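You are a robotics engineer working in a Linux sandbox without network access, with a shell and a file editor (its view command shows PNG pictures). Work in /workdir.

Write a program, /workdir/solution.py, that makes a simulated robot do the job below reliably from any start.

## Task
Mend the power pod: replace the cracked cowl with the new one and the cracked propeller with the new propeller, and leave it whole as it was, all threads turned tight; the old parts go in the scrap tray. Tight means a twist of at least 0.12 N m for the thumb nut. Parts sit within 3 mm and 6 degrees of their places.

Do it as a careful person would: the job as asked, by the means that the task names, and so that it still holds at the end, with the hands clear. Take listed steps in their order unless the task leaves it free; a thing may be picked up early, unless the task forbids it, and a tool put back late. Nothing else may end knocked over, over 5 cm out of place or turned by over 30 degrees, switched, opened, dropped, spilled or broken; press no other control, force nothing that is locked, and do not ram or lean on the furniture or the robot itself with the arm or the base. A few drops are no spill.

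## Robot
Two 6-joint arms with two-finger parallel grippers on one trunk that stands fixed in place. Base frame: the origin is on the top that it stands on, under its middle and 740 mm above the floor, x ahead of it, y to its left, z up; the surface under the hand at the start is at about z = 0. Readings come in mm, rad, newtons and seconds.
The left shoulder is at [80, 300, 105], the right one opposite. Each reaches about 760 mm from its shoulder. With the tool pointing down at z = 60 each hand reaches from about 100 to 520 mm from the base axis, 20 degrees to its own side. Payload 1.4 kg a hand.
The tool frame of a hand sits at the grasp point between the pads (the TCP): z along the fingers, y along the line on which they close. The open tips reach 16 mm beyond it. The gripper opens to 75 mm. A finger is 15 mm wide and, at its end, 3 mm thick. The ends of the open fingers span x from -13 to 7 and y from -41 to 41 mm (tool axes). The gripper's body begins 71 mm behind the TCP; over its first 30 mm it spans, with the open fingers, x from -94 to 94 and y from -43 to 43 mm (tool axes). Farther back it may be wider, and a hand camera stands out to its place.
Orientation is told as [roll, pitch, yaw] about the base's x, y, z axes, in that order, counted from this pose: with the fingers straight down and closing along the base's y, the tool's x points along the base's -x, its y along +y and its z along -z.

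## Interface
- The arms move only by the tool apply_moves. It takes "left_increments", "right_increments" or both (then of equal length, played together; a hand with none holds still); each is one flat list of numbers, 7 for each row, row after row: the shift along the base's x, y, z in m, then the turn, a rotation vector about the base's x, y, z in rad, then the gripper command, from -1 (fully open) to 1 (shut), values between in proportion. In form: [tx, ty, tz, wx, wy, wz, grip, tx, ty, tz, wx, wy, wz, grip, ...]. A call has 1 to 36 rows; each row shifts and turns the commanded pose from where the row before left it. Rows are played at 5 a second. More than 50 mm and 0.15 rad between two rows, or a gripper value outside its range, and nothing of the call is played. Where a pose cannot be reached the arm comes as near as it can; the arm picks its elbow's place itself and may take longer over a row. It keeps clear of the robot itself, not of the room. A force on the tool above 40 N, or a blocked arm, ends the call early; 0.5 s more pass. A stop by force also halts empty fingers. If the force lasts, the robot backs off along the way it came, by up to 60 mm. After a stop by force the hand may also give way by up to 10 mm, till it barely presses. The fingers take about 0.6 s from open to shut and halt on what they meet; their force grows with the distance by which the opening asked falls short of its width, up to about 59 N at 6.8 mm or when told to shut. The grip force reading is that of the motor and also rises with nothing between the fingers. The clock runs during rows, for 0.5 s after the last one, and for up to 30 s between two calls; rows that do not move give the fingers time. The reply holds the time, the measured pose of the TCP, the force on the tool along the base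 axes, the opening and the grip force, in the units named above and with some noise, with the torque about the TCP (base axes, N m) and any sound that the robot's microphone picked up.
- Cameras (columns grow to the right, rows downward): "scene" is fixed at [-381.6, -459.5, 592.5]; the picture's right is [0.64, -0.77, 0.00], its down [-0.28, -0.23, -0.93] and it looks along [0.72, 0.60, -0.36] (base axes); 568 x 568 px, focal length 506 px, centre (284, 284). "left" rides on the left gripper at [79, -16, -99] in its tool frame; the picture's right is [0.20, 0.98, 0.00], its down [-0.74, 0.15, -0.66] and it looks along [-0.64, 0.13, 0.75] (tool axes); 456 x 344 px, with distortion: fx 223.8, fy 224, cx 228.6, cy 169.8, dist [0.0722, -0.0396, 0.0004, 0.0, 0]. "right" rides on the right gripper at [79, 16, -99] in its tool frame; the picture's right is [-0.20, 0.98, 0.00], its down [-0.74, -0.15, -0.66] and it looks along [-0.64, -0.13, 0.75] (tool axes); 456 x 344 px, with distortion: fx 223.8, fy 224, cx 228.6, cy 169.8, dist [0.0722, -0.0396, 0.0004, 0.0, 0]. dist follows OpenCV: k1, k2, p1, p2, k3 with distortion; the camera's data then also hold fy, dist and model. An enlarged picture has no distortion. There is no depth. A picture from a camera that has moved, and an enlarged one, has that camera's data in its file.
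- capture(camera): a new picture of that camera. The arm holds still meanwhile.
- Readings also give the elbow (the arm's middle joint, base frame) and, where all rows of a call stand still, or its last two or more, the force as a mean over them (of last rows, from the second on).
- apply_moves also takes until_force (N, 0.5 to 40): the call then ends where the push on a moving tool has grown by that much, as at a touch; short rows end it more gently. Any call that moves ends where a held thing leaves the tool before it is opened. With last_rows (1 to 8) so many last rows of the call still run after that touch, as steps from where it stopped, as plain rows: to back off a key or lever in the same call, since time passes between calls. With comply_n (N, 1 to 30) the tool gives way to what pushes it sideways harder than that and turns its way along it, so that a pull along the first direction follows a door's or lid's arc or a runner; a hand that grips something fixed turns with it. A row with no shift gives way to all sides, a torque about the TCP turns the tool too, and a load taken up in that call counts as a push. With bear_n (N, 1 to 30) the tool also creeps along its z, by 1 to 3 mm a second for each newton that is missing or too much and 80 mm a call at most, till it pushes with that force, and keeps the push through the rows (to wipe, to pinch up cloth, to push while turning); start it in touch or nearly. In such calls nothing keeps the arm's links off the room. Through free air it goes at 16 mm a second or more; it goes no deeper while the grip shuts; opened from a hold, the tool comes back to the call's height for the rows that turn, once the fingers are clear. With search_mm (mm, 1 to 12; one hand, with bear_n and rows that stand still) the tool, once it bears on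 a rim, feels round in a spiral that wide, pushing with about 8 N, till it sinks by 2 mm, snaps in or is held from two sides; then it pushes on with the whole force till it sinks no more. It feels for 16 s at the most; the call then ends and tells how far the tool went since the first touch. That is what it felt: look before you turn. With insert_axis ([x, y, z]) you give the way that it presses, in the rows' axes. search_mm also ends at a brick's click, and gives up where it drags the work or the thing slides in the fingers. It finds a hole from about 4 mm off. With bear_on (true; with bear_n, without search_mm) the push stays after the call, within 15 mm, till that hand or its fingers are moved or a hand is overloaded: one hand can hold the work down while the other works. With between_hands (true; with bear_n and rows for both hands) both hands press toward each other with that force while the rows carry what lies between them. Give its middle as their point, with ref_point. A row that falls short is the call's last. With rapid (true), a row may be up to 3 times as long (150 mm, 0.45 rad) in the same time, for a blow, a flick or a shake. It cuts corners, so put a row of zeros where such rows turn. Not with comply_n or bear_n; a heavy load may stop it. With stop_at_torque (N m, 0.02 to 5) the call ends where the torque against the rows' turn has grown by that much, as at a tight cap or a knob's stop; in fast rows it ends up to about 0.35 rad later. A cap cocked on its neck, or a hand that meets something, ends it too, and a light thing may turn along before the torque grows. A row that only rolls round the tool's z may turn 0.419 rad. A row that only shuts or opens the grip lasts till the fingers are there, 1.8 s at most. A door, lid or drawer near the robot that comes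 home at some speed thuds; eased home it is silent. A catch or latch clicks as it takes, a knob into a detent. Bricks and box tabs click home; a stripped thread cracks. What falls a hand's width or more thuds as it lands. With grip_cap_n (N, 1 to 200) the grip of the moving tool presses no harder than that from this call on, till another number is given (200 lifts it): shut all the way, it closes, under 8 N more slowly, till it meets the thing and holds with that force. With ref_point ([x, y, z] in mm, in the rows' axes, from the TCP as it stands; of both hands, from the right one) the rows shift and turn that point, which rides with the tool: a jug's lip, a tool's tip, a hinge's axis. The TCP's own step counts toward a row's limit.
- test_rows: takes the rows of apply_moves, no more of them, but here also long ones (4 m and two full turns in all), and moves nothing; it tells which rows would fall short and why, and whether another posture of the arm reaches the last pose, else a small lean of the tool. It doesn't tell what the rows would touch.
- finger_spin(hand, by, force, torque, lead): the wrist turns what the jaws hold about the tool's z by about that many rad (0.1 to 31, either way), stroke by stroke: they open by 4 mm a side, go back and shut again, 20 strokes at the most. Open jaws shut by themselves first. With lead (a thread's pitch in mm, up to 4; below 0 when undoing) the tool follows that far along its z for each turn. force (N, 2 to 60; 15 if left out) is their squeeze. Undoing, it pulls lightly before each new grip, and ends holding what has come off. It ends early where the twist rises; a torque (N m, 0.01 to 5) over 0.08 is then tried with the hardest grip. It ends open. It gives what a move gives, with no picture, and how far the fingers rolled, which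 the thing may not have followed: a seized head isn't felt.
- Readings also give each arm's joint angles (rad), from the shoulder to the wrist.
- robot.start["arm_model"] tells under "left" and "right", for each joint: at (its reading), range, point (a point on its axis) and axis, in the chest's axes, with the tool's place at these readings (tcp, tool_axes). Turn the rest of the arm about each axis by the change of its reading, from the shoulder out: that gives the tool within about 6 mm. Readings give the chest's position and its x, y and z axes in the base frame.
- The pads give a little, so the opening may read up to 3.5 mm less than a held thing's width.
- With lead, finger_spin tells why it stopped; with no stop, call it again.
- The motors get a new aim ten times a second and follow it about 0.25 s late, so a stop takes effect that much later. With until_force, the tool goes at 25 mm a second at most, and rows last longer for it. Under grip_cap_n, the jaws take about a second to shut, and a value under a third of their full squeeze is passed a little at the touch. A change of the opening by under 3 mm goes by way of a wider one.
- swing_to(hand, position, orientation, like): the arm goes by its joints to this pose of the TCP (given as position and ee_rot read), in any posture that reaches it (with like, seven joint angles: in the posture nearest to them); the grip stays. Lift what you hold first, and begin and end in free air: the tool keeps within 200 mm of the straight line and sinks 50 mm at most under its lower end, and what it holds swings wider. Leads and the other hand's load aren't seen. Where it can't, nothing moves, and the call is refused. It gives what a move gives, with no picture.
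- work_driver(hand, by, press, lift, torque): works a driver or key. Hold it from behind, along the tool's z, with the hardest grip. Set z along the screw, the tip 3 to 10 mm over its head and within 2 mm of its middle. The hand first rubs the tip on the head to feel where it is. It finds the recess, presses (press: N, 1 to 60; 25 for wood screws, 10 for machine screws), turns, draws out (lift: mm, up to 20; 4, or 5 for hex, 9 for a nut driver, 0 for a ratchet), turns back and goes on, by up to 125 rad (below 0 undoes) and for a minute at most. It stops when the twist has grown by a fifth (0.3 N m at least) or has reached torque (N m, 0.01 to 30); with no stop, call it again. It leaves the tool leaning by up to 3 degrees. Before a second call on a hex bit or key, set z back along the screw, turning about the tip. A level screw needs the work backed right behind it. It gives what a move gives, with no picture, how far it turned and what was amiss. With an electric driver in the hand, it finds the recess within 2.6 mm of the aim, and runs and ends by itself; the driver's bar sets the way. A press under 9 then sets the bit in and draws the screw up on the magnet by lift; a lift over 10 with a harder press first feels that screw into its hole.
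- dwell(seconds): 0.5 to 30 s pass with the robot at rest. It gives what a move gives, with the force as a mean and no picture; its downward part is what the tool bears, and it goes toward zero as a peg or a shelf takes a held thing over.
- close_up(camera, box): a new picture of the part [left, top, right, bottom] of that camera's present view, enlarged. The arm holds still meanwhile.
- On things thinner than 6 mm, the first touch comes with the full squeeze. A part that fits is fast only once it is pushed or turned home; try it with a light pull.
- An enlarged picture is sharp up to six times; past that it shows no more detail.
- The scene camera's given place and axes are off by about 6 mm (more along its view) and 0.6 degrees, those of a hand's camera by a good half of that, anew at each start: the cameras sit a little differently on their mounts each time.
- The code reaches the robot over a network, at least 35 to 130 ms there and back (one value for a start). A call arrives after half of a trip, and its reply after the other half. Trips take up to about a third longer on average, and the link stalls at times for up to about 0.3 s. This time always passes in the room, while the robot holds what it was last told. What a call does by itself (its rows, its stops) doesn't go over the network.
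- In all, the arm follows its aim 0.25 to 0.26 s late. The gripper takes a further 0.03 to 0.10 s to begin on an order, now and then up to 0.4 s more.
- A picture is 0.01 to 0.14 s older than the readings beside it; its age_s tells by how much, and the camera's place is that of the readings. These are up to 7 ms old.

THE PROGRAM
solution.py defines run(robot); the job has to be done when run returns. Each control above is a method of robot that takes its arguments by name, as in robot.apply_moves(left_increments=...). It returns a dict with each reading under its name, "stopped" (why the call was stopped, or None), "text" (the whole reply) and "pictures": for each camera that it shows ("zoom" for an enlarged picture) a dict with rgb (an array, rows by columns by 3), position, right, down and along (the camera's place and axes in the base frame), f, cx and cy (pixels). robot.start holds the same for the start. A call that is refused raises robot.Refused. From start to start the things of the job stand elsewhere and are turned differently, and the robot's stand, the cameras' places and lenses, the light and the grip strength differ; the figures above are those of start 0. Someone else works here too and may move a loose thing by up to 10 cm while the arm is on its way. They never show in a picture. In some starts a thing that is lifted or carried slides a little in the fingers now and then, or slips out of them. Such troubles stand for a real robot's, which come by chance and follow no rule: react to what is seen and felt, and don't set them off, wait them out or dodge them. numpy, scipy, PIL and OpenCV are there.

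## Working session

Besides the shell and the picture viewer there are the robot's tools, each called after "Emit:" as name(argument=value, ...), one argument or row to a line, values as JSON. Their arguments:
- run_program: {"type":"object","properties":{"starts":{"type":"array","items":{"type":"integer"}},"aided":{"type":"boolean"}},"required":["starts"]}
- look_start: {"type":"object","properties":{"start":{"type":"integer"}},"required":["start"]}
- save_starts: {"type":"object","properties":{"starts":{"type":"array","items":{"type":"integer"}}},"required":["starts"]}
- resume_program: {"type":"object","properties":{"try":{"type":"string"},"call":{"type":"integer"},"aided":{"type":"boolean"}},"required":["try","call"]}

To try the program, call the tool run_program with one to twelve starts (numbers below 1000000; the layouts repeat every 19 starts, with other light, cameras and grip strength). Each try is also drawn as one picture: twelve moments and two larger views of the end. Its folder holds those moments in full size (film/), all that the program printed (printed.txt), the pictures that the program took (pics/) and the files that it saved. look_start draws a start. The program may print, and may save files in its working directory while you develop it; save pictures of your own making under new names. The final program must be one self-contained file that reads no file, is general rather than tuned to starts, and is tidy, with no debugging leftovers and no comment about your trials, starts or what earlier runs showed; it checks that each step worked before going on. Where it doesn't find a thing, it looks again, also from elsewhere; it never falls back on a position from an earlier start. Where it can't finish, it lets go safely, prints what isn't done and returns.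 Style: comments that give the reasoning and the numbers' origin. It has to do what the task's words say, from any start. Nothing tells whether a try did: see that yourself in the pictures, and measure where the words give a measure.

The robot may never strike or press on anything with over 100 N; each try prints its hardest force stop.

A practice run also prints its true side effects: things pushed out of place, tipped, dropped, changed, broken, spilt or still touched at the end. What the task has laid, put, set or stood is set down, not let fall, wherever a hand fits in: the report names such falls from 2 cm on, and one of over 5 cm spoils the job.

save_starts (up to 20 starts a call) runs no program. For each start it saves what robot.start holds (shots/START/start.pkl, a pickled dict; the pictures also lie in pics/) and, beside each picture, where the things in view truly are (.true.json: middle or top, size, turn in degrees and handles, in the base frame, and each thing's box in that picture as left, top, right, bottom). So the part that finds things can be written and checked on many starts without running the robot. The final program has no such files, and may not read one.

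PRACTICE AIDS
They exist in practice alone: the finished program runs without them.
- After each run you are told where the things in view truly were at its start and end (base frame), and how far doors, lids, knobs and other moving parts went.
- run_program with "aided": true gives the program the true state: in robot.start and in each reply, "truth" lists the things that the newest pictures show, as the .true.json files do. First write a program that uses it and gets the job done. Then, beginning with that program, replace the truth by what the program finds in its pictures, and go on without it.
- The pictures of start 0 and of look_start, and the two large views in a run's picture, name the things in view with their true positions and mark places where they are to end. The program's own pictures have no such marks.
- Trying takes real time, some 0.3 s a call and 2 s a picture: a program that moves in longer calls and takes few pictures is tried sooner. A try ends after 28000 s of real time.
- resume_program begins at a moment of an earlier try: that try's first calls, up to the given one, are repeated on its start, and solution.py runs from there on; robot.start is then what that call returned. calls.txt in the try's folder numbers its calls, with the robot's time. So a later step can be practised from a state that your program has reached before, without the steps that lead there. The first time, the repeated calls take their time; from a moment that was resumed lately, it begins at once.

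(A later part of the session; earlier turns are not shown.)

```bash
cd /workdir; ls; ls dev dev/src; wc -l dev/src/*.py; cat solution.py; cat dev/stub.py
```

```text
dev
pics
runs
shots
solution.py
start0
dev:
__pycache__
build.py
core.py
cover.py
dbg.py
ed.py
errfit.py
final_035.py
finger_fit.py
harness.py
kin.py
lg.sh
meas.py
mont.py
moved.py
moved2.py
nut.py
sm.py
src
stand_fit.py
state_a.pkl
state_b.pkl
state_c.pkl
state_d.pkl
state_e.pkl
state_f.pkl
state_g.pkl
state_h.pkl
state_i.pkl
state_j.pkl
stub.py
tl.py
topdown.py
xe.py
xlib.py
xp.py
xv.py

dev/src:
10_geometry.py
20_bodies.py
25_parts.py
30_vision.py
40_arm.py
50_bench.py
60_job.py
  108 dev/src/10_geometry.py
  306 dev/src/20_bodies.py
   14 dev/src/25_parts.py
  235 dev/src/30_vision.py
  278 dev/src/40_arm.py
  244 dev/src/50_bench.py
  513 dev/src/60_job.py
 1698 total
import sys; sys.path.insert(0,'/workdir/dev')
import harness, numpy as np
PLANS=[{1:('lift',1),2:('lift',1),4:('set_down',2),7:('lift',1),9:('put_on',1)},
       {0:('lift',1),3:('lift',1),5:('lift',1),8:('lift',1)},
       {2:('set_down',1),3:('set_down',2),7:('put_on',1),10:('put_on',1)},
       {4:('lift',1),5:('set_down',3),6:('lift',1),8:('put_on',1),11:('lift',1)}]
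def run(robot):
    seed=int(np.asarray(robot.start['pictures']['scene']['rgb']).sum())
    k=seed%4; print('plan',k)
    harness.drops(PLANS[k])
    harness.go(robot)
import sys; sys.path.insert(0,'/workdir/dev')
import harness
def run(robot):
    harness.go(robot)
```

```bash
cd /workdir/dev; cat src/50_bench.py
```

```text
# -------------------------------------------------------------------- bench

POD, TABLE, SCRAP, HAND = "on the pod", "on the table", "in the scrap tray", "in the hand"

# Bounds of log(R/G), log(G/B) and log(G) over those of the wooden table, as sampled from pictures of the parts.
WOOD = (-0.13, 0.13), (-0.18, 0.18), (-1, 1)
RED = (0.7, 9), (-0.6, 0.2), (-3, 0.5)
ORANGE = (0.3, 0.95), (0.25, 9), (-2.5, 0.6)
YELLOW = (-0.25, 0.22), (0.75, 9), (-1.2, 9)
BRASS = (-0.15, 0.4), (0.25, 1.3), (-2, 0.5)
GREEN = (-9, -0.4), (-0.25, 0.4), (-1.5, 1)
WHITE = (-0.4, -0.08), (-0.8, -0.15), (-0.4, 9)
GREY = (-0.4, -0.08), (-0.8, -0.13), (-1.2, 1)
BLACK = (-0.4, -0.08), (-0.8, -0.13), (-3, -0.5)


class Thing:
    """A loose thing: how it looks, how it is gripped, and where it is."""

    def __init__(self, name, body, tint, place, seat=0.0, level=1.5, floor=0.0):
        self.name, self.body, self.tint, self.place = name, body, tint, place
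        self.seat = seat            # the height of its foot on the pod
        self.level = level          # how far over its foot the fingertips grip it
        self.floor = floor          # the height of what it lies on
        self.pose = None

    @property
    def flat(self):
        return self.level < 5

    @property
    def opening(self):
        """Of the fingers round it. Those round a hub stay narrow enough to land on the propeller's rest, 32 mm wide."""
        return self.body.width + (9 if isinstance(self.body, Propeller) else 16)

    @property
    def headroom(self):
        """How far the hand rises from its grip till the fingertips are clear of it and the camera sees it whole."""
        return max(30, self.body.height - self.level + 10)

    def fills(self, gap):
        """The pads give by up to 3.5 mm, and a grip off the middle of a round part is narrower still."""
        return -6 < gap - 2 * self.body.radius_at(self.level) < 1.5

    def __str__(self):
        return self.name


class Bench:
    """What is known of the things on the table, and the looking that keeps it true."""

    # Views of the stand that calibrate an arm: height, lean, turn, and angle off the fingers' way.
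    SIGHTINGS = [(210, 8, 0, 26), (170, 0, 0, 38), (190, 20, 0, 18), (190, 10, 45, 24), (190, 10, -45, 24), (180, 0, 0, 32)]
    # Places to look at when a thing is sought; each view spans about 500 by 250 mm of the table.
    SURVEY = np.array(list(product((210, 350, 480), (-480, -240, 0, 240, 480), [0.0])))

    def __init__(self, robot):
        self.scene = SceneCamera(robot)
        self.arms = [Arm(robot, "left"), Arm(robot, "right")]
        self.arm = None             # the one at work
        self.stand = None
        self.rest = None            # its pose, once the new propeller is off it
        # The cone is gripped over the blades, a cowl low enough to be on its straight wall.
        self.cone = Thing("cone", CONE, WHITE, POD, seat=99.0, level=12.5)
        self.nut = Thing("thumb nut", NUT, BRASS, POD, seat=114.0, level=3.0)
        self.washer = Thing("washer", WASHER, GREY, POD, seat=108.0, level=2.5)
        self.old_propeller = Thing("cracked propeller", OLD_PROPELLER, GREY, POD, seat=99.0)
        self.backplate = Thing("backplate", BACKPLATE, BLACK, POD, seat=91.0)
        self.old_cowl = Thing("cracked cowl", OLD_COWL, RED, POD, seat=36.0, level=18.0)
        self.new_cowl = Thing("new cowl", NEW_COWL, YELLOW, TABLE, seat=36.0, level=18.0)
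        self.new_propeller = Thing("new propeller", NEW_PROPELLER, ORANGE, TABLE, seat=99.0, level=2.5, floor=Rest.PIN_FOOT)
        self.tray = Thing("scrap tray", TRAY, GREEN, TABLE)
        self.things = [self.cone, self.nut, self.washer, self.old_propeller, self.backplate, self.old_cowl,
                       self.new_cowl, self.new_propeller, self.tray]

    def seated(self, thing, yaw=None):
        """A part's pose on the pod. The blades lie along the stand, as in the leaflet's view from above."""
        return upright(self.stand[:3, 3] + thing.seat * Z, yaw_of(self.stand) if yaw is None else yaw)

    def pod(self):
        """The pod as it stands, in the stand's frame, without the blades, which may have turned."""
        parts = [(thing.body, frame(thing.seat * Z)) for thing in self.things
                 if thing.place == POD and not isinstance(thing.body, Propeller)]
        return Group([(STAND, frame()), *MOTOR, *SHAFT, *parts])

    def bodies(self, but=None):
        found = [(thing.body, thing.pose) for thing in self.things
                 if thing is not but and thing.pose is not None and thing.place != HAND]
        if self.stand is not None:
            found += [(body, self.stand @ pose) for body, pose in [(STAND, frame()), *MOTOR, *SHAFT]]
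        return found + ([] if self.rest is None else [(REST, self.rest)])

    # The arms

    def arms_for(self, *points):
        return sorted(self.arms, key=lambda arm: max(norm((point - arm.foot)[:2]) for point in points))

    def use(self, arm):
        """Only one arm works at a time; the other waits on its own side."""
        if self.arm not in (None, arm):
            self.withdraw()
        self.arm = arm
        if self.stand is not None and not arm.sightings:
            self.calibrate()

    def withdraw(self):
        arm = self.arm
        aside = np.sign(arm.foot[1]) * 25 * DEG
        arm.travel(arm.at_height(frame(arm.foot + 210 * heading(aside), tool_axes(aside, 0)), arm.CRUISE), arm.OPEN)

    def calibrate(self):
        """Sight the stand from several sides. The first arm to do so also settles where the stand is."""
        arm, mounted = self.arm, False
        first = not any(other.sightings for other in self.arms)
        for height, *angles in self.SIGHTINGS * 2:
            goal = arm.facing(self.stand[:3, 3] + 40 * Z, height, *np.radians(angles))
            arm.move(goal, pace=25) if arm.sightings else arm.travel(goal, arm.OPEN)
            mounted = mounted or arm.find_mount()
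            pod = self.pod()
            view = arm.look(corners_of(pod, self.stand, 5 if arm.sightings else 45))
            if arm.sightings:
                fit = track(view, pod, self.stand, 10, 1.5 * DEG, 1.5 * DEG)
            else:
                # The wrist's readings may be off by up to 10 degrees, which tilts and turns the whole view.
                across = heading(arm.azimuth(self.stand[:3, 3]) + np.pi / 2)
                guesses = [about(self.stand[:3, 3] + 50 * Z, (pitch * across + turn * Z) * DEG) @ self.stand
                           for pitch in (-6, 0, 6) for turn in (-7, 0, 7)]
                fit = best(track(view, pod, guess, 60, 4 * DEG, 4 * DEG, tries=1) for guess in guesses)
            if fit.share > 0.5:
                arm.note_sighting(view, fit)
                self.stand = arm.calibrate(self.stand, first)
            if len(arm.sightings) == len(self.SIGHTINGS):
                return
        arm.sightings = []
        raise Trouble(f"the {arm.name} hand's camera does not make out the pod")

    def sight_pod(self):
        """Take out what error the arm's model has left, here at the pod."""
        arm = self.arm
        view = arm.look(carry(self.stand, list(product((-45, 45), (-48, 48), (10, 150)))))
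        blades = [(thing.body, thing.pose) for thing in (self.old_propeller, self.new_propeller) if thing.place == POD]
        fit = track(view, self.pod(), self.stand, 5, 0.3 * DEG, 0.3 * DEG, blades, tries=2)
        if fit.share > 0.45:
            arm.local = self.stand @ inverse(fit.pose) @ arm.local

    # Finding things

    def examine(self, camera, thing, guess, slack):
        """Take a close-up of where the thing should be; its pose if it is there, else None."""
        body = thing.body
        turns = np.arange(24) * body.period / 24 if body.period else [0.0]
        view = camera.look(np.vstack([corners_of(body, guess @ upright((0, 0, 0), turn), slack) for turn in turns]))
        fit = best(track(view, body, guess @ upright((0, 0, 0), turn), slack, 0.7 * DEG, 6 * DEG if body.period else None,
                         self.bodies(but=thing), tries=1 if body.period else 3) for turn in turns)
        # A single straight edge would fit well and yet leave the place open.
        if fit.share < 0.55 or fit.count < 20 or np.linalg.eigvalsh(fit.information[:2, :2])[0] < 0.3:
            return None
        if thing is self.tray:
            # Much of its outline is often hidden, and other straight edges abound; its floor must show too.
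            green, wood = camera.shares(view, footprint(body, fit.pose, -12), (GREEN, WOOD), self.bodies(but=thing))
            if green < 0.3 or wood > 0.08:
                return None
        middle = centre_of(body, fit.pose)
        sight = middle - view.eye
        # From afar the size in the picture tells the distance less well than the known height does.
        shift = sight * (guess[2, 3] - fit.pose[2, 3]) / sight[2] if norm(sight) > 260 else 0
        return upright(fit.pose[:3, 3] + shift, yaw_of(guess) + wrap(yaw_of(fit.pose) - yaw_of(guess), np.pi))

    def likely_places(self, camera, thing):
        """Rough poses for the patches of the thing's colour and size in a whole picture."""
        view, body, places = camera.look(), thing.body, []
        for pixels in patches(view, camera.tints(view), thing.tint):
            spots = view.at_height(pixels, thing.floor + body.high[2] / 2)
            middle = spots.mean(0)
            size = norm(np.ptp(pixels, axis=0)) / view.scale(middle) / norm(body.high - body.low)
            if 0.2 < size < 1.6 and middle[0] > 0 and min(norm((middle - arm.foot)[:2]) for arm in self.arms) < 640:
                long_way = np.linalg.eigh(np.cov(spots[:, :2].T))[1][:, 1]
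                places.append(upright(np.r_[middle[:2], thing.floor], bearing(long_way) - np.pi / 2))
        if thing.pose is not None:
            places.sort(key=lambda pose: norm(pose[:3, 3] - thing.pose[:3, 3]))
        return places[:4]

    def outlooks(self, thing):
        """The cameras to look for a thing with, each put in its place first: nearest to where it last was, then all over."""
        last = None if thing.pose is None else thing.pose[:3, 3] * (1, 1, 0)
        if last is not None and self.arm:
            with suppress(Trouble):         # a place that the hand cannot get to is passed over
                yield self.aimed_at(last)
        yield self.scene
        around = last if last is not None else self.SURVEY.mean(0) if self.stand is None else self.stand[:3, 3]
        for target in sorted(self.SURVEY, key=lambda target: norm(target - around)):
            if not self.arm or (norm(target - self.arm.foot) > 540 and not self.arm.held):
                self.use(self.arms_for(target)[0])
            if norm(target - self.arm.foot) <= 540:
                with suppress(Trouble):
                    yield self.aimed_at(target)
        yield self.scene

    def aimed_at(self, target):
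        arm = self.arm
        arm.travel(arm.facing(target), None if arm.held else arm.OPEN)
        return arm

    def search(self, thing):
        for camera in self.outlooks(thing):
            for guess in self.likely_places(camera, thing):
                pose = self.examine(camera, thing, guess, np.clip(norm(thing.body.high) / 2, 15, 50))
                if pose is not None:
                    return self.note(thing, pose)
        raise Trouble(f"the {thing} is nowhere to be seen")

    def note(self, thing, pose):
        if thing is self.tray and thing.pose is not None:
            pose = upright(pose[:3, 3], yaw_of(thing.pose) + wrap(yaw_of(pose) - yaw_of(thing.pose), np.pi))
            for scrap in self.things:
                if scrap.place == SCRAP:
                    scrap.pose = pose @ inverse(thing.pose) @ scrap.pose
        thing.pose = pose

    def in_tray(self, point):
        return box_distance(carry(inverse(self.tray.pose), point) * (1, 1, 0), TRAY.high[:2], TRAY.height) < 0

    def take_stock(self):
        """Find the pod, calibrate the nearer arm on it, and find the new parts and the tray."""
        pod = Thing("pod", self.pod(), RED, TABLE)
        self.search(pod)
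        self.stand = pod.pose
        self.use(self.arms_for(self.stand[:3, 3])[0])
        for thing in self.things:
            if thing.place == POD:
                thing.pose = self.seated(thing)
        # The scene camera is off by a centimetre or two; the stand, now well known, tells by how much.
        seen = self.examine(self.scene, pod, self.stand, 30)
        if seen is not None:
            self.scene.lens.pose = frame(self.stand[:3, 3] - seen[:3, 3]) @ self.scene.lens.pose
        for thing in (self.new_cowl, self.new_propeller, self.tray):
            self.search(thing)

    def is_free(self, thing, pose, place):
        """Whether the hand's camera shows bare table round the thing's pose, or else the tray's floor with its lettering."""
        green, wood = self.arm.shares(self.arm.look(), footprint(thing.body, pose, 22), (GREEN, WOOD))
        return wood > 0.96 if place == TABLE else green > 0.5 and wood < 0.04
```

```bash
cd /workdir/dev; cat src/60_job.py
```

```text
# ---------------------------------------------------------------------- job

class Job(Bench):
    """Takes the pod apart from the top, and builds it up again with the new parts."""

    LEANS = np.radians([0, 4, 8, 12, 16, 20, 25, 30, 35])
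    TURNS = np.radians([0, 20, -20, 40, -40, 60, -60, 80, -80, 100, -100])      # of the hand, from facing outward
    OVER_SHAFT = SHAFT_TIP + 6.0
    SPARE = 0.03                # rad more that a plan leaves each joint, since no grip comes out just as planned
    TWIST = 12 * DEG            # to and fro, to work a part onto the shaft
    # Offsets of the pecks (outward, sideways), with a fresh look before each round. The pictures
    # are least sure along the sight, so the pecks spread that way first.
    PECKS = [[(0, 0), (0, 0), (1.3, 0), (-1.3, 0)], [(0, 0), (0, 1.3), (0, -1.3), (2.5, 0)],
             [(0, 0), (-2.5, 0), (1.5, 1.5), (-1.5, -1.5)]]
    THREAD = 6.0                # mm, and as many turns: from where the nut takes the thread to where it is tight
    # N m as read: the 0.12 asked for, on top of the most that the wrist's friction adds. The fingers slip at 0.85.
    TIGHT = 0.5

    def __init__(self, robot):
        super().__init__(robot)
        self.cluttered = []     # spots that turned out not to be bare
        self.steps = [(self.cone, TABLE), (self.nut, TABLE), (self.washer, TABLE), (self.old_propeller, SCRAP),
                      (self.backplate, TABLE), (self.old_cowl, SCRAP),
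                      (self.new_cowl, POD), (self.backplate, POD), (self.new_propeller, POD), (self.washer, POD),
                      (self.nut, POD), (self.cone, POD)]

    # Planning. A grasp is the pose of the thing in the tool frame.

    @staticmethod
    def gripping(thing, pose, yaw, lean):
        """The tool's pose on a thing. Leaning, the near corner of the fingertips is lowest, so the grip moves toward it."""
        axes, tip = tool_axes(yaw, lean), np.array([5 * np.sin(lean), 0, Fingers.TIP])
        return frame(pose[:3, 3] + (thing.level + (Fingers.NEAR - tip[0]) * np.sin(lean)) * Z - axes @ tip, axes)

    def plan(self, thing, destination):
        """The grasp by which the hand can both take the thing and deliver it.

        Failing that, one that gets it to a better spot of the table, where it can be gripped anew."""
        for goal in dict.fromkeys((destination, TABLE)):
            for grasp in self.grasps(thing, goal):
                if next(self.places(thing, goal, grasp, self.SPARE), None) is not None:
                    return grasp
        raise Trouble(f"the {self.arm.name} hand has no way to get the {thing} {destination}")

    def grasps(self, thing, destination):
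        """The grasps that the thing can be taken with, those with the least lean first."""
        # Scrap gets some lean to spare, which is reach in case the tray is moved off meanwhile.
        least = 15 * DEG if destination == SCRAP and thing.place == POD else 0
        for lean in self.LEANS[self.LEANS >= least]:
            yaws = self.arm.azimuth(thing.pose[:3, 3]) + self.TURNS
            if isinstance(thing.body, Propeller):
                # The blades pass out between the fingers; there is room for 17 degrees of skew if need be.
                skews = (0, 17, -17) if lean > 18 * DEG else (0,)
                yaws = [yaw_of(thing.pose) + (side + skew) * DEG for skew in skews for side in (90, -90)]
            for yaw in yaws:
                grasp = inverse(self.gripping(thing, thing.pose, yaw, lean)) @ thing.pose
                if self.workable(thing, thing.place, thing.pose, grasp, self.SPARE):
                    yield grasp
                    if not thing.body.period:
                        break       # a round part is delivered alike from whatever side it was taken

    def workable(self, thing, place, pose, grasp, spare):
        """Whether the hand can go straight down to the thing at this pose and up again."""
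        arm, tool = self.arm, pose @ inverse(grasp)
        if place == POD:
            twisted = [about(pose[:3, 3], side * self.TWIST * Z, 3 * Z) @ tool for side in (-1, 0, 1)]
            return arm.reaches(twisted, spare) and self.turn_on_shaft(thing, pose, grasp, spare) is not None
        points = carry(tool, Fingers(thing.opening).hull())
        if pose is not thing.pose:
            body = thing.body
            points = np.vstack([points, carry(pose, list(product(body.high[0] * np.r_[-1, 1], np.linspace(-1, 1, 15) * body.high[1], [0])))])
        return (all(distance_to(*other, points) > 4 for other in self.bodies(but=thing))
                and arm.reaches([lifted(tool, -10), lifted(tool, thing.headroom)], spare) and arm.clear_of_itself(tool, thing.opening))

    def turn_on_shaft(self, thing, pose, grasp, spare=0.0):
        """The turn from its seat in which a part can pass the shaft's tip. Lean gains height only to a hand that faces outward."""
        tool, axis = pose @ inverse(grasp), pose[:3, 3]
        aside = wrap(yaw_of(tool) - self.arm.azimuth(axis))
        for turn in -aside * np.linspace(0, 1, 4) if isinstance(thing.body, Propeller) else [0.0]:
            if self.arm.reaches([about(axis, turn * Z, (self.OVER_SHAFT - thing.seat) * Z) @ tool], 0.025 + spare):
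                return turn
        return None

    def places(self, thing, destination, grasp, spare=0.0):
        """The poses that a thing so gripped can be given at its destination, best first."""
        arm = self.arm
        if destination == POD:
            spots = [self.seated(thing)]
        elif destination == SCRAP:
            # The propeller lies along one side of the tray, and the cowl stands beside it.
            across, along = (38, (0,)) if thing.body.period else (20, (-65, 0, 65))
            spots = [self.tray.pose @ frame((x, y, Tray.FLOOR)) for x in (-across, across) for y in along]
            spots.sort(key=lambda spot: abs(norm(spot[:3, 3] - arm.foot) - 320))
        else:
            spots = self.parking(thing)
        for spot in spots:
            point = spot[:3, 3]
            yaws = arm.azimuth(point) - yaw_of(inverse(grasp)) + self.TURNS
            if thing.body.period and destination != TABLE:
                yaws = sorted(yaw_of(spot) + np.r_[0, np.pi], key=lambda yaw: abs(wrap(yaw - yaws[0])))
            for yaw in yaws:
                if all(norm(point - other) > 45 for other in self.cluttered) and self.workable(thing, destination, upright(point, yaw), grasp, spare):
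                    yield upright(point, yaw)

    def parking(self, thing):
        """Spots of the table with room round them, best first.

        Even if someone moves the part by 10 cm, the hand should have room beside the arm's foot, the trunk and
        the pod, and stay off the leaflet just behind the pod and the wall 510 mm beside it."""
        others, pod, costs = self.bodies(but=thing), self.stand[:3, 3], []
        for radius, angle in product(range(185, 361, 25), np.radians(range(-78, 79, 4))):
            point = self.arm.foot + radius * heading(angle)
            room = min(distance_to(*other, point[None]) for other in others) - thing.body.width / 2
            way = norm(point - pod)
            if room > 25 and not self.in_tray(point) and point[0] < pod[0] - 15 and way < 400:
                crowding = np.maximum([235 - radius, 235 - norm(point), 200 - way, way - 320, 55 - room], 0)
                costs.append((crowding @ crowding + way, tuple(point)))
        return [frame(point) for _, point in sorted(costs)[:40]]

    # Taking

    def approach(self, thing, destination):
        """Go over the thing and look at it once more, for it may have been moved; tells the grasp to take it with."""
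        arm = self.arm
        for attempt in range(5):
            expected, grasp = thing.pose, self.plan(thing, destination)
            tool = expected @ inverse(grasp)
            over = arm.at_height(tool, tool[2, 3] + thing.headroom)
            arm.travel(over, thing.opening)
            self.locate(thing)
            self.use(arm)
            moved, stayed = difference(thing.pose, expected), norm((arm.pose - over)[:3, 3]) < 15
            # A look from elsewhere is less exact, so it counts only when it is borne out by another.
            if norm(moved[:3]) < 12 and norm(moved[3:]) < 6 * DEG and (stayed or attempt):
                if not stayed:
                    arm.travel(over, thing.opening)
                return grasp
        raise Trouble(f"the {thing} is not where it is sought")

    def fetch(self, thing, destination):
        """Grip the thing and lift it clear."""
        arm, grasp = self.arm, self.approach(thing, destination)
        tool, was = thing.pose @ inverse(grasp), thing.place
        if thing.flat and was != POD and thing.floor <= Tray.FLOOR:
            # Resting the fingertips beside a flat part tells its height better than the picture does.
            floor = lifted(tool, -thing.level)
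            arm.move(lifted(floor, 8), pace=8)
            over = arm.touch_down(floor)
            if over > 4.5:
                raise Trouble(f"the fingers came down on the {thing}")
            thing.pose = lifted(thing.pose, over)
            arm.push(lifted(floor, over + 1.2))
        else:
            arm.move(arm.at_height(tool, tool[2, 3] + 7), pace=8)
            arm.settle(tool)
        arm.grip(0)
        self.take_hold(thing)
        if thing.floor == Rest.PIN_FOOT:
            self.rest, thing.floor = upright(thing.pose[:3, 3] * (1, 1, 0), yaw_of(thing.pose)), 0.0
        if was == POD:
            turn = self.turn_on_shaft(thing, thing.pose, grasp) or 0.0
            turned = about(thing.pose[:3, 3], turn * Z, 2 * Z) @ tool
            self.lift(turned, lifted(turned, self.OVER_SHAFT - thing.seat - 2))
        else:
            self.lift(lifted(arm.pose, 12), lifted(arm.pose, thing.headroom))

    def locate(self, thing):
        """Bring the thing's pose up to date from just above it."""
        if thing.place == POD:
            self.sight_pod()
            if isinstance(thing.body, Propeller):
                self.find_blades(thing)
            return
        seen = self.examine(self.arm, thing, thing.pose, 18)
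        self.search(thing) if seen is None else self.note(thing, seen)
        if thing.floor == Rest.PIN_FOOT and thing.pose[2, 3] < Rest.PIN_FOOT / 2:
            thing.floor = 0.0       # it has been taken off its rest

    def find_blades(self, propeller):
        """A propeller turns freely on the shaft, so a touch may have swung it."""
        seen = self.examine(self.arm, propeller, propeller.pose, 5)
        if seen is None:
            seen = self.examine(self.aimed_at(propeller.pose[:3, 3]), propeller, propeller.pose, 8)
        if seen is None:
            raise Trouble(f"the {propeller} is not seen on the pod")
        propeller.pose = self.seated(propeller, yaw_of(seen))

    def take_hold(self, thing):
        arm = self.arm
        if not thing.fills(arm.gap):
            raise Trouble(f"the fingers did not close on the {thing}")
        arm.held, arm.grasp, thing.place = thing, inverse(arm.pose) @ thing.pose, HAND
        arm.grasp[1, 3] = 0         # the fingers have centred it

    def lift(self, *goals):
        arm = self.arm
        arm.push(*goals, pace=6)
        if not arm.held.fills(arm.gap) or goals[-1][2, 3] - arm.pose[2, 3] > 12:
            raise Trouble(f"the {arm.held} did not come up")

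    def check_hold(self):
        """See how the thing sits in the fingers now, for it may have slid."""
        arm = self.arm
        thing, body, guess = arm.held, arm.held.body, arm.pose @ arm.grasp
        if not thing.fills(arm.gap):
            raise Trouble(f"the {thing} is out of the fingers")
        half = max(body.width / 2 + 7, 30 if body.period else 0)
        view = arm.look(carry(guess, list(product((-half, half), (-half, half), (-6, body.height + 6)))))
        view.blockers = [(Fingers(body.width + 1), arm.pose)]
        view.leniency = 0.4         # anything may lie behind a held part, the white leaflet too
        # The camera looks along a propeller's blades, so it tells their tilt less well than the grip did.
        lean = (0.3 if isinstance(body, Propeller) else 2.0) * DEG
        fit = track(view, body, guess, 4, lean, 3 * DEG if body.period else None)
        if fit.share < 0.65:
            # Between two pads a thing can slide along them and tip about the line on which they close.
            tipped = [about(arm.pose[:3, 3], angle * arm.pose[:3, 1]) @ guess for angle in np.radians([-16, -8, 0, 8, 16])]
            slid = best(track(view, body, pose, 12, 4 * DEG, 6 * DEG if body.period else None) for pose in tipped)
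            fit = slid if slid.share > fit.share + 0.15 else fit
        if fit.share < 0.4:
            raise Trouble(f"the {thing} cannot be made out in the fingers")
        sunk = (fit.pose[:3, 3] - guess[:3, 3]) @ guess[:3, 2]
        arm.grasp = inverse(arm.pose) @ fit.pose
        if not isinstance(body, Propeller) and abs(sunk) < 3.5:
            self.correct_height(-sunk * (1.0 if thing.flat else 0.6))

    def correct_height(self, rise):
        """A picture tells a part's direction finely but its distance only to 3 mm; a height known by touch settles that."""
        arm = self.arm
        sight = centre_of(arm.held.body, arm.grasp) - arm.camera[:3, 3]
        arm.grasp = frame(sight * rise / (sight @ arm.grasp[:3, 2])) @ arm.grasp

    # Putting down

    def set_down(self, thing, destination):
        """Stand the thing on a free spot of the table or in the tray, by touch, and see that it lies there."""
        arm = self.arm
        if destination == SCRAP:
            # The held part hides the tray's far end, so the camera takes in the near one.
            self.aimed_at(self.tray.pose[:3, 3] - 60 * heading(arm.azimuth(self.tray.pose[:3, 3])))
            self.locate(self.tray)
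        for pose in self.places(thing, destination, arm.grasp):
            tool = pose @ inverse(arm.grasp)
            arm.travel(arm.at_height(tool, tool[2, 3] + 115))
            self.check_hold()
            if self.is_free(thing, pose, destination):
                break
            self.cluttered += [pose[:3, 3]] if destination == TABLE else []
        else:
            raise Trouble(f"there is no place for the {thing} {destination}")
        tool = lifted(pose, self.overhang()) @ inverse(arm.grasp)
        arm.move(lifted(tool, thing.headroom), lifted(tool, 10))
        if arm.touch_down(tool) > 7:
            raise Trouble(f"the {thing} came down on something")
        thing.floor = pose[2, 3]
        self.release(thing, TABLE)
        self.locate(thing)
        if destination == SCRAP:
            if not self.in_tray(thing.pose[:3, 3]):
                raise Trouble(f"the {thing} did not end in the tray")
            thing.place = SCRAP

    def overhang(self):
        """How far the fingertips reach below the held part's foot: they land first then, and the part sinks the rest."""
        tips = [(x, 0, Fingers.TIP) for x in (Fingers.FAR[-1], Fingers.NEAR)]
        return max(0.0, -carry(inverse(self.arm.grasp), tips)[:, 2].min())

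    def release(self, thing, place):
        arm = self.arm
        arm.push(lifted(arm.pose, -0.5))
        pose, tool = arm.pose @ arm.grasp, arm.pose
        arm.grip(min(thing.opening, thing.body.width + 11))
        arm.held, thing.place = None, place
        thing.pose = self.seated(thing, yaw_of(pose)) if place == POD else upright(pose[:3, 3], yaw_of(pose))
        arm.move(arm.at_height(tool, tool[2, 3] + 10), arm.at_height(tool, tool[2, 3] + thing.headroom), pace=10)

    def put_on(self, thing):
        """Bring the part over the shaft, feel it on, press it onto its seat and let go."""
        arm = self.arm
        seat = next(self.places(thing, POD, arm.grasp), None)
        if seat is None:
            raise Trouble(f"the {thing} cannot be put on as it is held")
        turned = upright(seat[:3, 3], yaw_of(seat) + self.turn_on_shaft(thing, seat, arm.grasp))
        over = lifted(turned, self.OVER_SHAFT - thing.seat)
        arm.travel(arm.at_height(over @ inverse(arm.grasp), (over @ inverse(arm.grasp))[2, 3] + 6))
        if thing is self.cone:
            # It snaps onto the backplate under about 4 N if it is within 2 mm of the middle.
            arm.heard.clear()
            self.peck(seat, over, lambda height: arm.heard[-1:] == ["snap"], 8, 0, 0)
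        else:
            # A bore takes the shaft from 1.2 mm off; else it rests on the tip's chamfer, 0.8 mm down.
            tip = lifted(turned, SHAFT_TIP - 0.8 - thing.seat)
            self.peck(tip, over, lambda height: height < -3.7, 4, self.TWIST, 1.5)
            if thing is not self.nut:
                arm.push(lifted(turned, 4) @ inverse(arm.grasp), lifted(seat, 4) @ inverse(arm.grasp), pace=5)
            self.press_home(lifted(seat, self.THREAD) if thing is self.nut else seat)
        self.release(thing, POD)

    def peck(self, pose, over, went_in, depth, twist, circle):
        """Press the held part at the pose in which it meets the pod, and at spots round it, till it goes in."""
        arm = self.arm
        outward, shift = rotation(yaw_of(arm.pose) * Z), np.zeros(3)
        for offsets in self.PECKS:
            self.check_hold()
            self.sight_pod()
            arm.move(lifted(pose, 5) @ inverse(arm.grasp), pace=5)
            for count, offset in enumerate(offsets):
                aim = frame(outward @ (*offset, 0)) @ pose
                arm.aim = arm.joints
                arm.push(frame(shift + 3.5 * Z) @ aim @ inverse(arm.grasp))
                self.press(frame(shift) @ aim, depth, twist, circle)
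                off = (arm.pose @ arm.grasp - aim)[:3, 3]
                if went_in(off[2]):
                    return
                shift -= 0.5 * off * (1, 1, 0)
                # Where it has come to rest tells its height in the fingers.
                if count == 0 and 1 < abs(off[2]) < 5:
                    self.correct_height(-0.7 * off[2])
                arm.push(lifted(pose, 5) @ inverse(arm.grasp))
            arm.move(over @ inverse(arm.grasp), pace=6)
        raise Trouble(f"the {arm.held} does not go on")

    def press_home(self, seat):
        arm = self.arm
        for depth, circle in ((6, 0), (8, 2), (11, 2), (14, 2)):
            self.press(seat, depth, 0 if arm.held.body.period else 8 * DEG, circle)
            if (arm.pose @ arm.grasp)[2, 3] - seat[2, 3] < 2.5 + self.overhang():
                return
        raise Trouble(f"the {arm.held} does not go home")

    def press(self, pose, depth, twist, circle):
        """Aim the held part that deep past a pose, and there work it to and fro and round a little circle."""
        arm = self.arm
        phases = np.linspace(0, 1, 11)[1:] * np.pi if circle else []
        shakes = [about(pose[:3, 3], twist * np.sin(2 * phase) * Z, circle * np.sin(phase) * heading(4 * phase) - phase / 2 * Z)
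                  for phase in phases]
        deep = lifted(pose, -depth) @ inverse(arm.grasp)
        arm.push(deep, *(shake @ deep for shake in shakes), *([lifted(deep, -4)] if circle else []))

    # The thumb nut. The robot's own finger_spin sinks onto the washer here, so the strokes are made by hand.

    def stroke(self, rise):
        """The grip on the seated nut, and how far the hand can swing to each side of it while rising by so much."""
        seat = self.seated(self.nut)
        for lean, swing in product(self.LEANS, np.radians([100, 88, 76, 64])):
            tool = self.gripping(self.nut, seat, self.arm.azimuth(seat[:3, 3]), lean)
            if self.arm.reaches([about(seat[:3, 3], side * swing * Z, rise * Z) @ tool for side in (-1, 0, 1)]):
                return tool, swing, lean
        raise Trouble("the hand cannot swing round the nut")

    def arc(self, tool, start, end, step):
        """Postures round the shaft between two (angle, rise) pairs."""
        count = int(np.ceil(abs(end[0] - start[0]) / step))
        goals = [about(self.stand[:3, 3], angle * Z, rise * Z) @ tool for angle, rise in np.linspace(start, end, count + 1)[1:]]
        return self.arm.path(goals, 40, turn=0.45)

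    def go_to_nut(self, tool, angle):
        arm = self.arm
        arm.travel(arm.at_height(tool, tool[2, 3] + 25), self.nut.opening)
        self.sight_pod()
        arm.move(lifted(tool, 2), pace=6)
        arm.follow(self.arc(tool, (0, 2), (angle, 2), 0.14))

    def unscrew(self):
        """Undo the nut stroke by stroke, with a light pull after each, till it comes up."""
        arm, nut, axis = self.arm, self.nut, self.stand[:3, 3]
        tool, swing, lean = self.stroke(self.THREAD + 2)
        quick = 0.35 / (1 + lean / (20 * DEG))      # a leaning wrist goes a long way round
        self.go_to_nut(tool, -swing)
        for turns in np.arange(0, 2 * self.THREAD, swing / np.pi):
            start, end = (-swing, min(turns, self.THREAD)), (swing, min(turns + swing / np.pi, self.THREAD))
            arm.move(about(axis, -swing * Z, start[1] * Z) @ tool)
            rows = [arm.aim, *self.arc(tool, start, end, quick if turns else 0.12)]
            arm.follow(rows + rows[-1:], [0] * (len(rows) + 1), rapid=True)
            if not nut.fills(arm.gap):
                raise Trouble("the fingers lost the nut")
            before = arm.pose[2, 3]
            if turns > self.THREAD - 2:
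                arm.push(about(axis, swing * Z, (end[1] + 6) * Z) @ tool)
            if arm.pose[2, 3] - before > 3.5:
                nut.pose = lifted(self.seated(nut), self.THREAD + arm.pose[2, 3] - before)
                self.take_hold(nut)
                return self.lift(arm.at_height(arm.pose, tool[2, 3] + self.OVER_SHAFT - nut.seat))
            rows = [arm.aim, *self.arc(tool, end, (-swing, end[1]), quick)]
            arm.follow(rows, [nut.opening] * len(rows), rapid=True)
        raise Trouble("the nut does not come off")

    def tighten(self):
        """Run the nut down, then turn it on in small steps till the twist is there."""
        arm, nut, axis = self.arm, self.nut, self.stand[:3, 3]
        tool, swing, lean = self.stroke(3)
        quick = 0.35 / (1 + lean / (20 * DEG))
        self.go_to_nut(tool, swing)
        for turns in np.arange(0, 2 * self.THREAD, swing / np.pi):
            arm.move(about(axis, swing * Z, Z) @ tool)
            arm.grip(0)
            if not nut.fills(arm.gap):
                raise Trouble("the fingers did not close on the nut")
            # Fingers that slip on a tight nut walk off it, so the last strokes are slow enough to stop in time.
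            rows = self.arc(tool, (swing, 0), (-swing, -0.5), quick if turns + swing / np.pi < self.THREAD - 0.7 else 0.11)
            stop = arm.play(rows + rows[-1:], rapid=True, stop_at_torque=0.17)
            if stop and "torque" not in stop:
                raise Trouble(f"the hand was stopped at the nut ({stop})")
            tight = bool(stop or arm.torque[2] > 0.2) and self.snug()
            if tight:
                arm.push(arm.pose)
            angle = wrap(yaw_of(arm.pose) - yaw_of(tool))
            rows = [arm.aim, *self.arc(tool, (angle, 0), (0 if tight else swing, 1), quick)]
            arm.follow(rows, [nut.opening] * len(rows), rapid=True)
            if tight:
                return arm.move(arm.at_height(tool, tool[2, 3] + nut.headroom), pace=8)
        raise Trouble("the nut does not get tight")

    def snug(self):
        """The wrist gives 1 degree for 0.2 N m, so steps of 1.5 degrees build the twist up gently."""
        arm, start = self.arm, self.arm.pose
        for step in range(1, 13):
            arm.push(about(self.stand[:3, 3], -1.5 * DEG * step * Z) @ start)
            if arm.torque[2] > self.TIGHT:
                return True
        return False

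    # The whole

    def transfer(self, thing, destination):
        """Get a thing to its destination; after a mishap, from wherever it has got to."""
        delivered = False
        for attempt in range(5):
            try:
                if attempt:
                    self.recover()
                # A part that has only fallen onto the pod is taken off and put on properly.
                if not delivered and (thing.place != destination or destination == POD):
                    ends = [thing.pose, {POD: self.stand, SCRAP: self.tray.pose, TABLE: thing.pose}[destination]]
                    self.use(self.arms_for(*(pose[:3, 3] for pose in ends))[0])
                    self.unscrew() if thing is self.nut and thing.place == POD else self.fetch(thing, destination)
                    self.put_on(thing) if destination == POD else self.set_down(thing, destination)
                    delivered = True
                if thing is self.nut and destination == POD:
                    self.tighten()
                return
            except Trouble as trouble:
                print(f"Trouble with the {thing}: {trouble}.")
        raise Trouble(f"the {thing} could not be got {destination}")

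    def recover(self):
        """Empty the hand safely: what it still holds is set down on the table, and what it has lost is sought."""
        arm = self.arm
        if not arm.held:
            return arm.grip(np.clip(arm.gap + 10, 30, arm.OPEN))
        arm.grip(0)                 # fingers that have lost their part take a moment to meet
        thing, pose = arm.held, arm.pose @ arm.grasp
        over_pod = norm((pose - self.stand)[:2, 3]) < 15
        if thing.fills(arm.gap):
            if over_pod and pose[2, 3] < self.OVER_SHAFT:
                arm.push(arm.at_height(arm.pose, arm.pose[2, 3] + self.OVER_SHAFT - pose[2, 3]), pace=6)
            return self.set_down(thing, TABLE)
        arm.held, thing.place, thing.floor = None, TABLE, 0.0
        thing.pose = upright(pose[:3, 3] * (1, 1, 0), yaw_of(pose))
        arm.grip(thing.opening)
        if over_pod and self.is_on_pod(thing):
            return
        self.search(thing)
        if self.in_tray(thing.pose[:3, 3]):
            thing.floor = Tray.FLOOR

    def is_on_pod(self, thing):
        """Whether a lost part has run down the shaft to its seat; if so, that is noted."""
        seat = self.seated(thing)
        seen = self.examine(self.aimed_at(seat[:3, 3]), thing, seat, 8)
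        if seen is not None and norm((seen - seat)[:2, 3]) < 6:
            thing.place, thing.pose = POD, self.seated(thing, yaw_of(seen))
        return thing.place == POD

    def work(self):
        self.take_stock()
        for thing, destination in list(self.steps):
            try:
                self.transfer(thing, destination)
                self.steps.remove((thing, destination))
            except Trouble:
                # The mending need not wait for scrap that is off the pod and out of the hand.
                if (thing.place, destination) != (TABLE, SCRAP):
                    raise

    def leave(self):
        """End with an empty hand, clear of everything."""
        for step in (self.recover, self.let_go, self.withdraw) if self.arm else ():
            with suppress(Trouble):
                step()

    def let_go(self):
        """If no better place was found for it, the held thing is lowered till it rests on whatever lies below."""
        arm = self.arm
        if arm.held:
            with suppress(Trouble):
                arm.play(arm.path([lifted(arm.pose, -(arm.pose @ arm.grasp)[2, 3] - 10)], 5), until_force=8)
            self.release(arm.held, TABLE)


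def run(robot):
    job = Job(robot)
    try:
        job.work()
    except Trouble as trouble:
        print(f"Stopped: {trouble}.")
    finally:
        job.leave()
    for thing, destination in job.steps:
        print(f"Not done: putting the {thing} {destination}.")
    if not job.steps:
        print("The pod is mended, and the cracked parts are in the scrap tray.")
```

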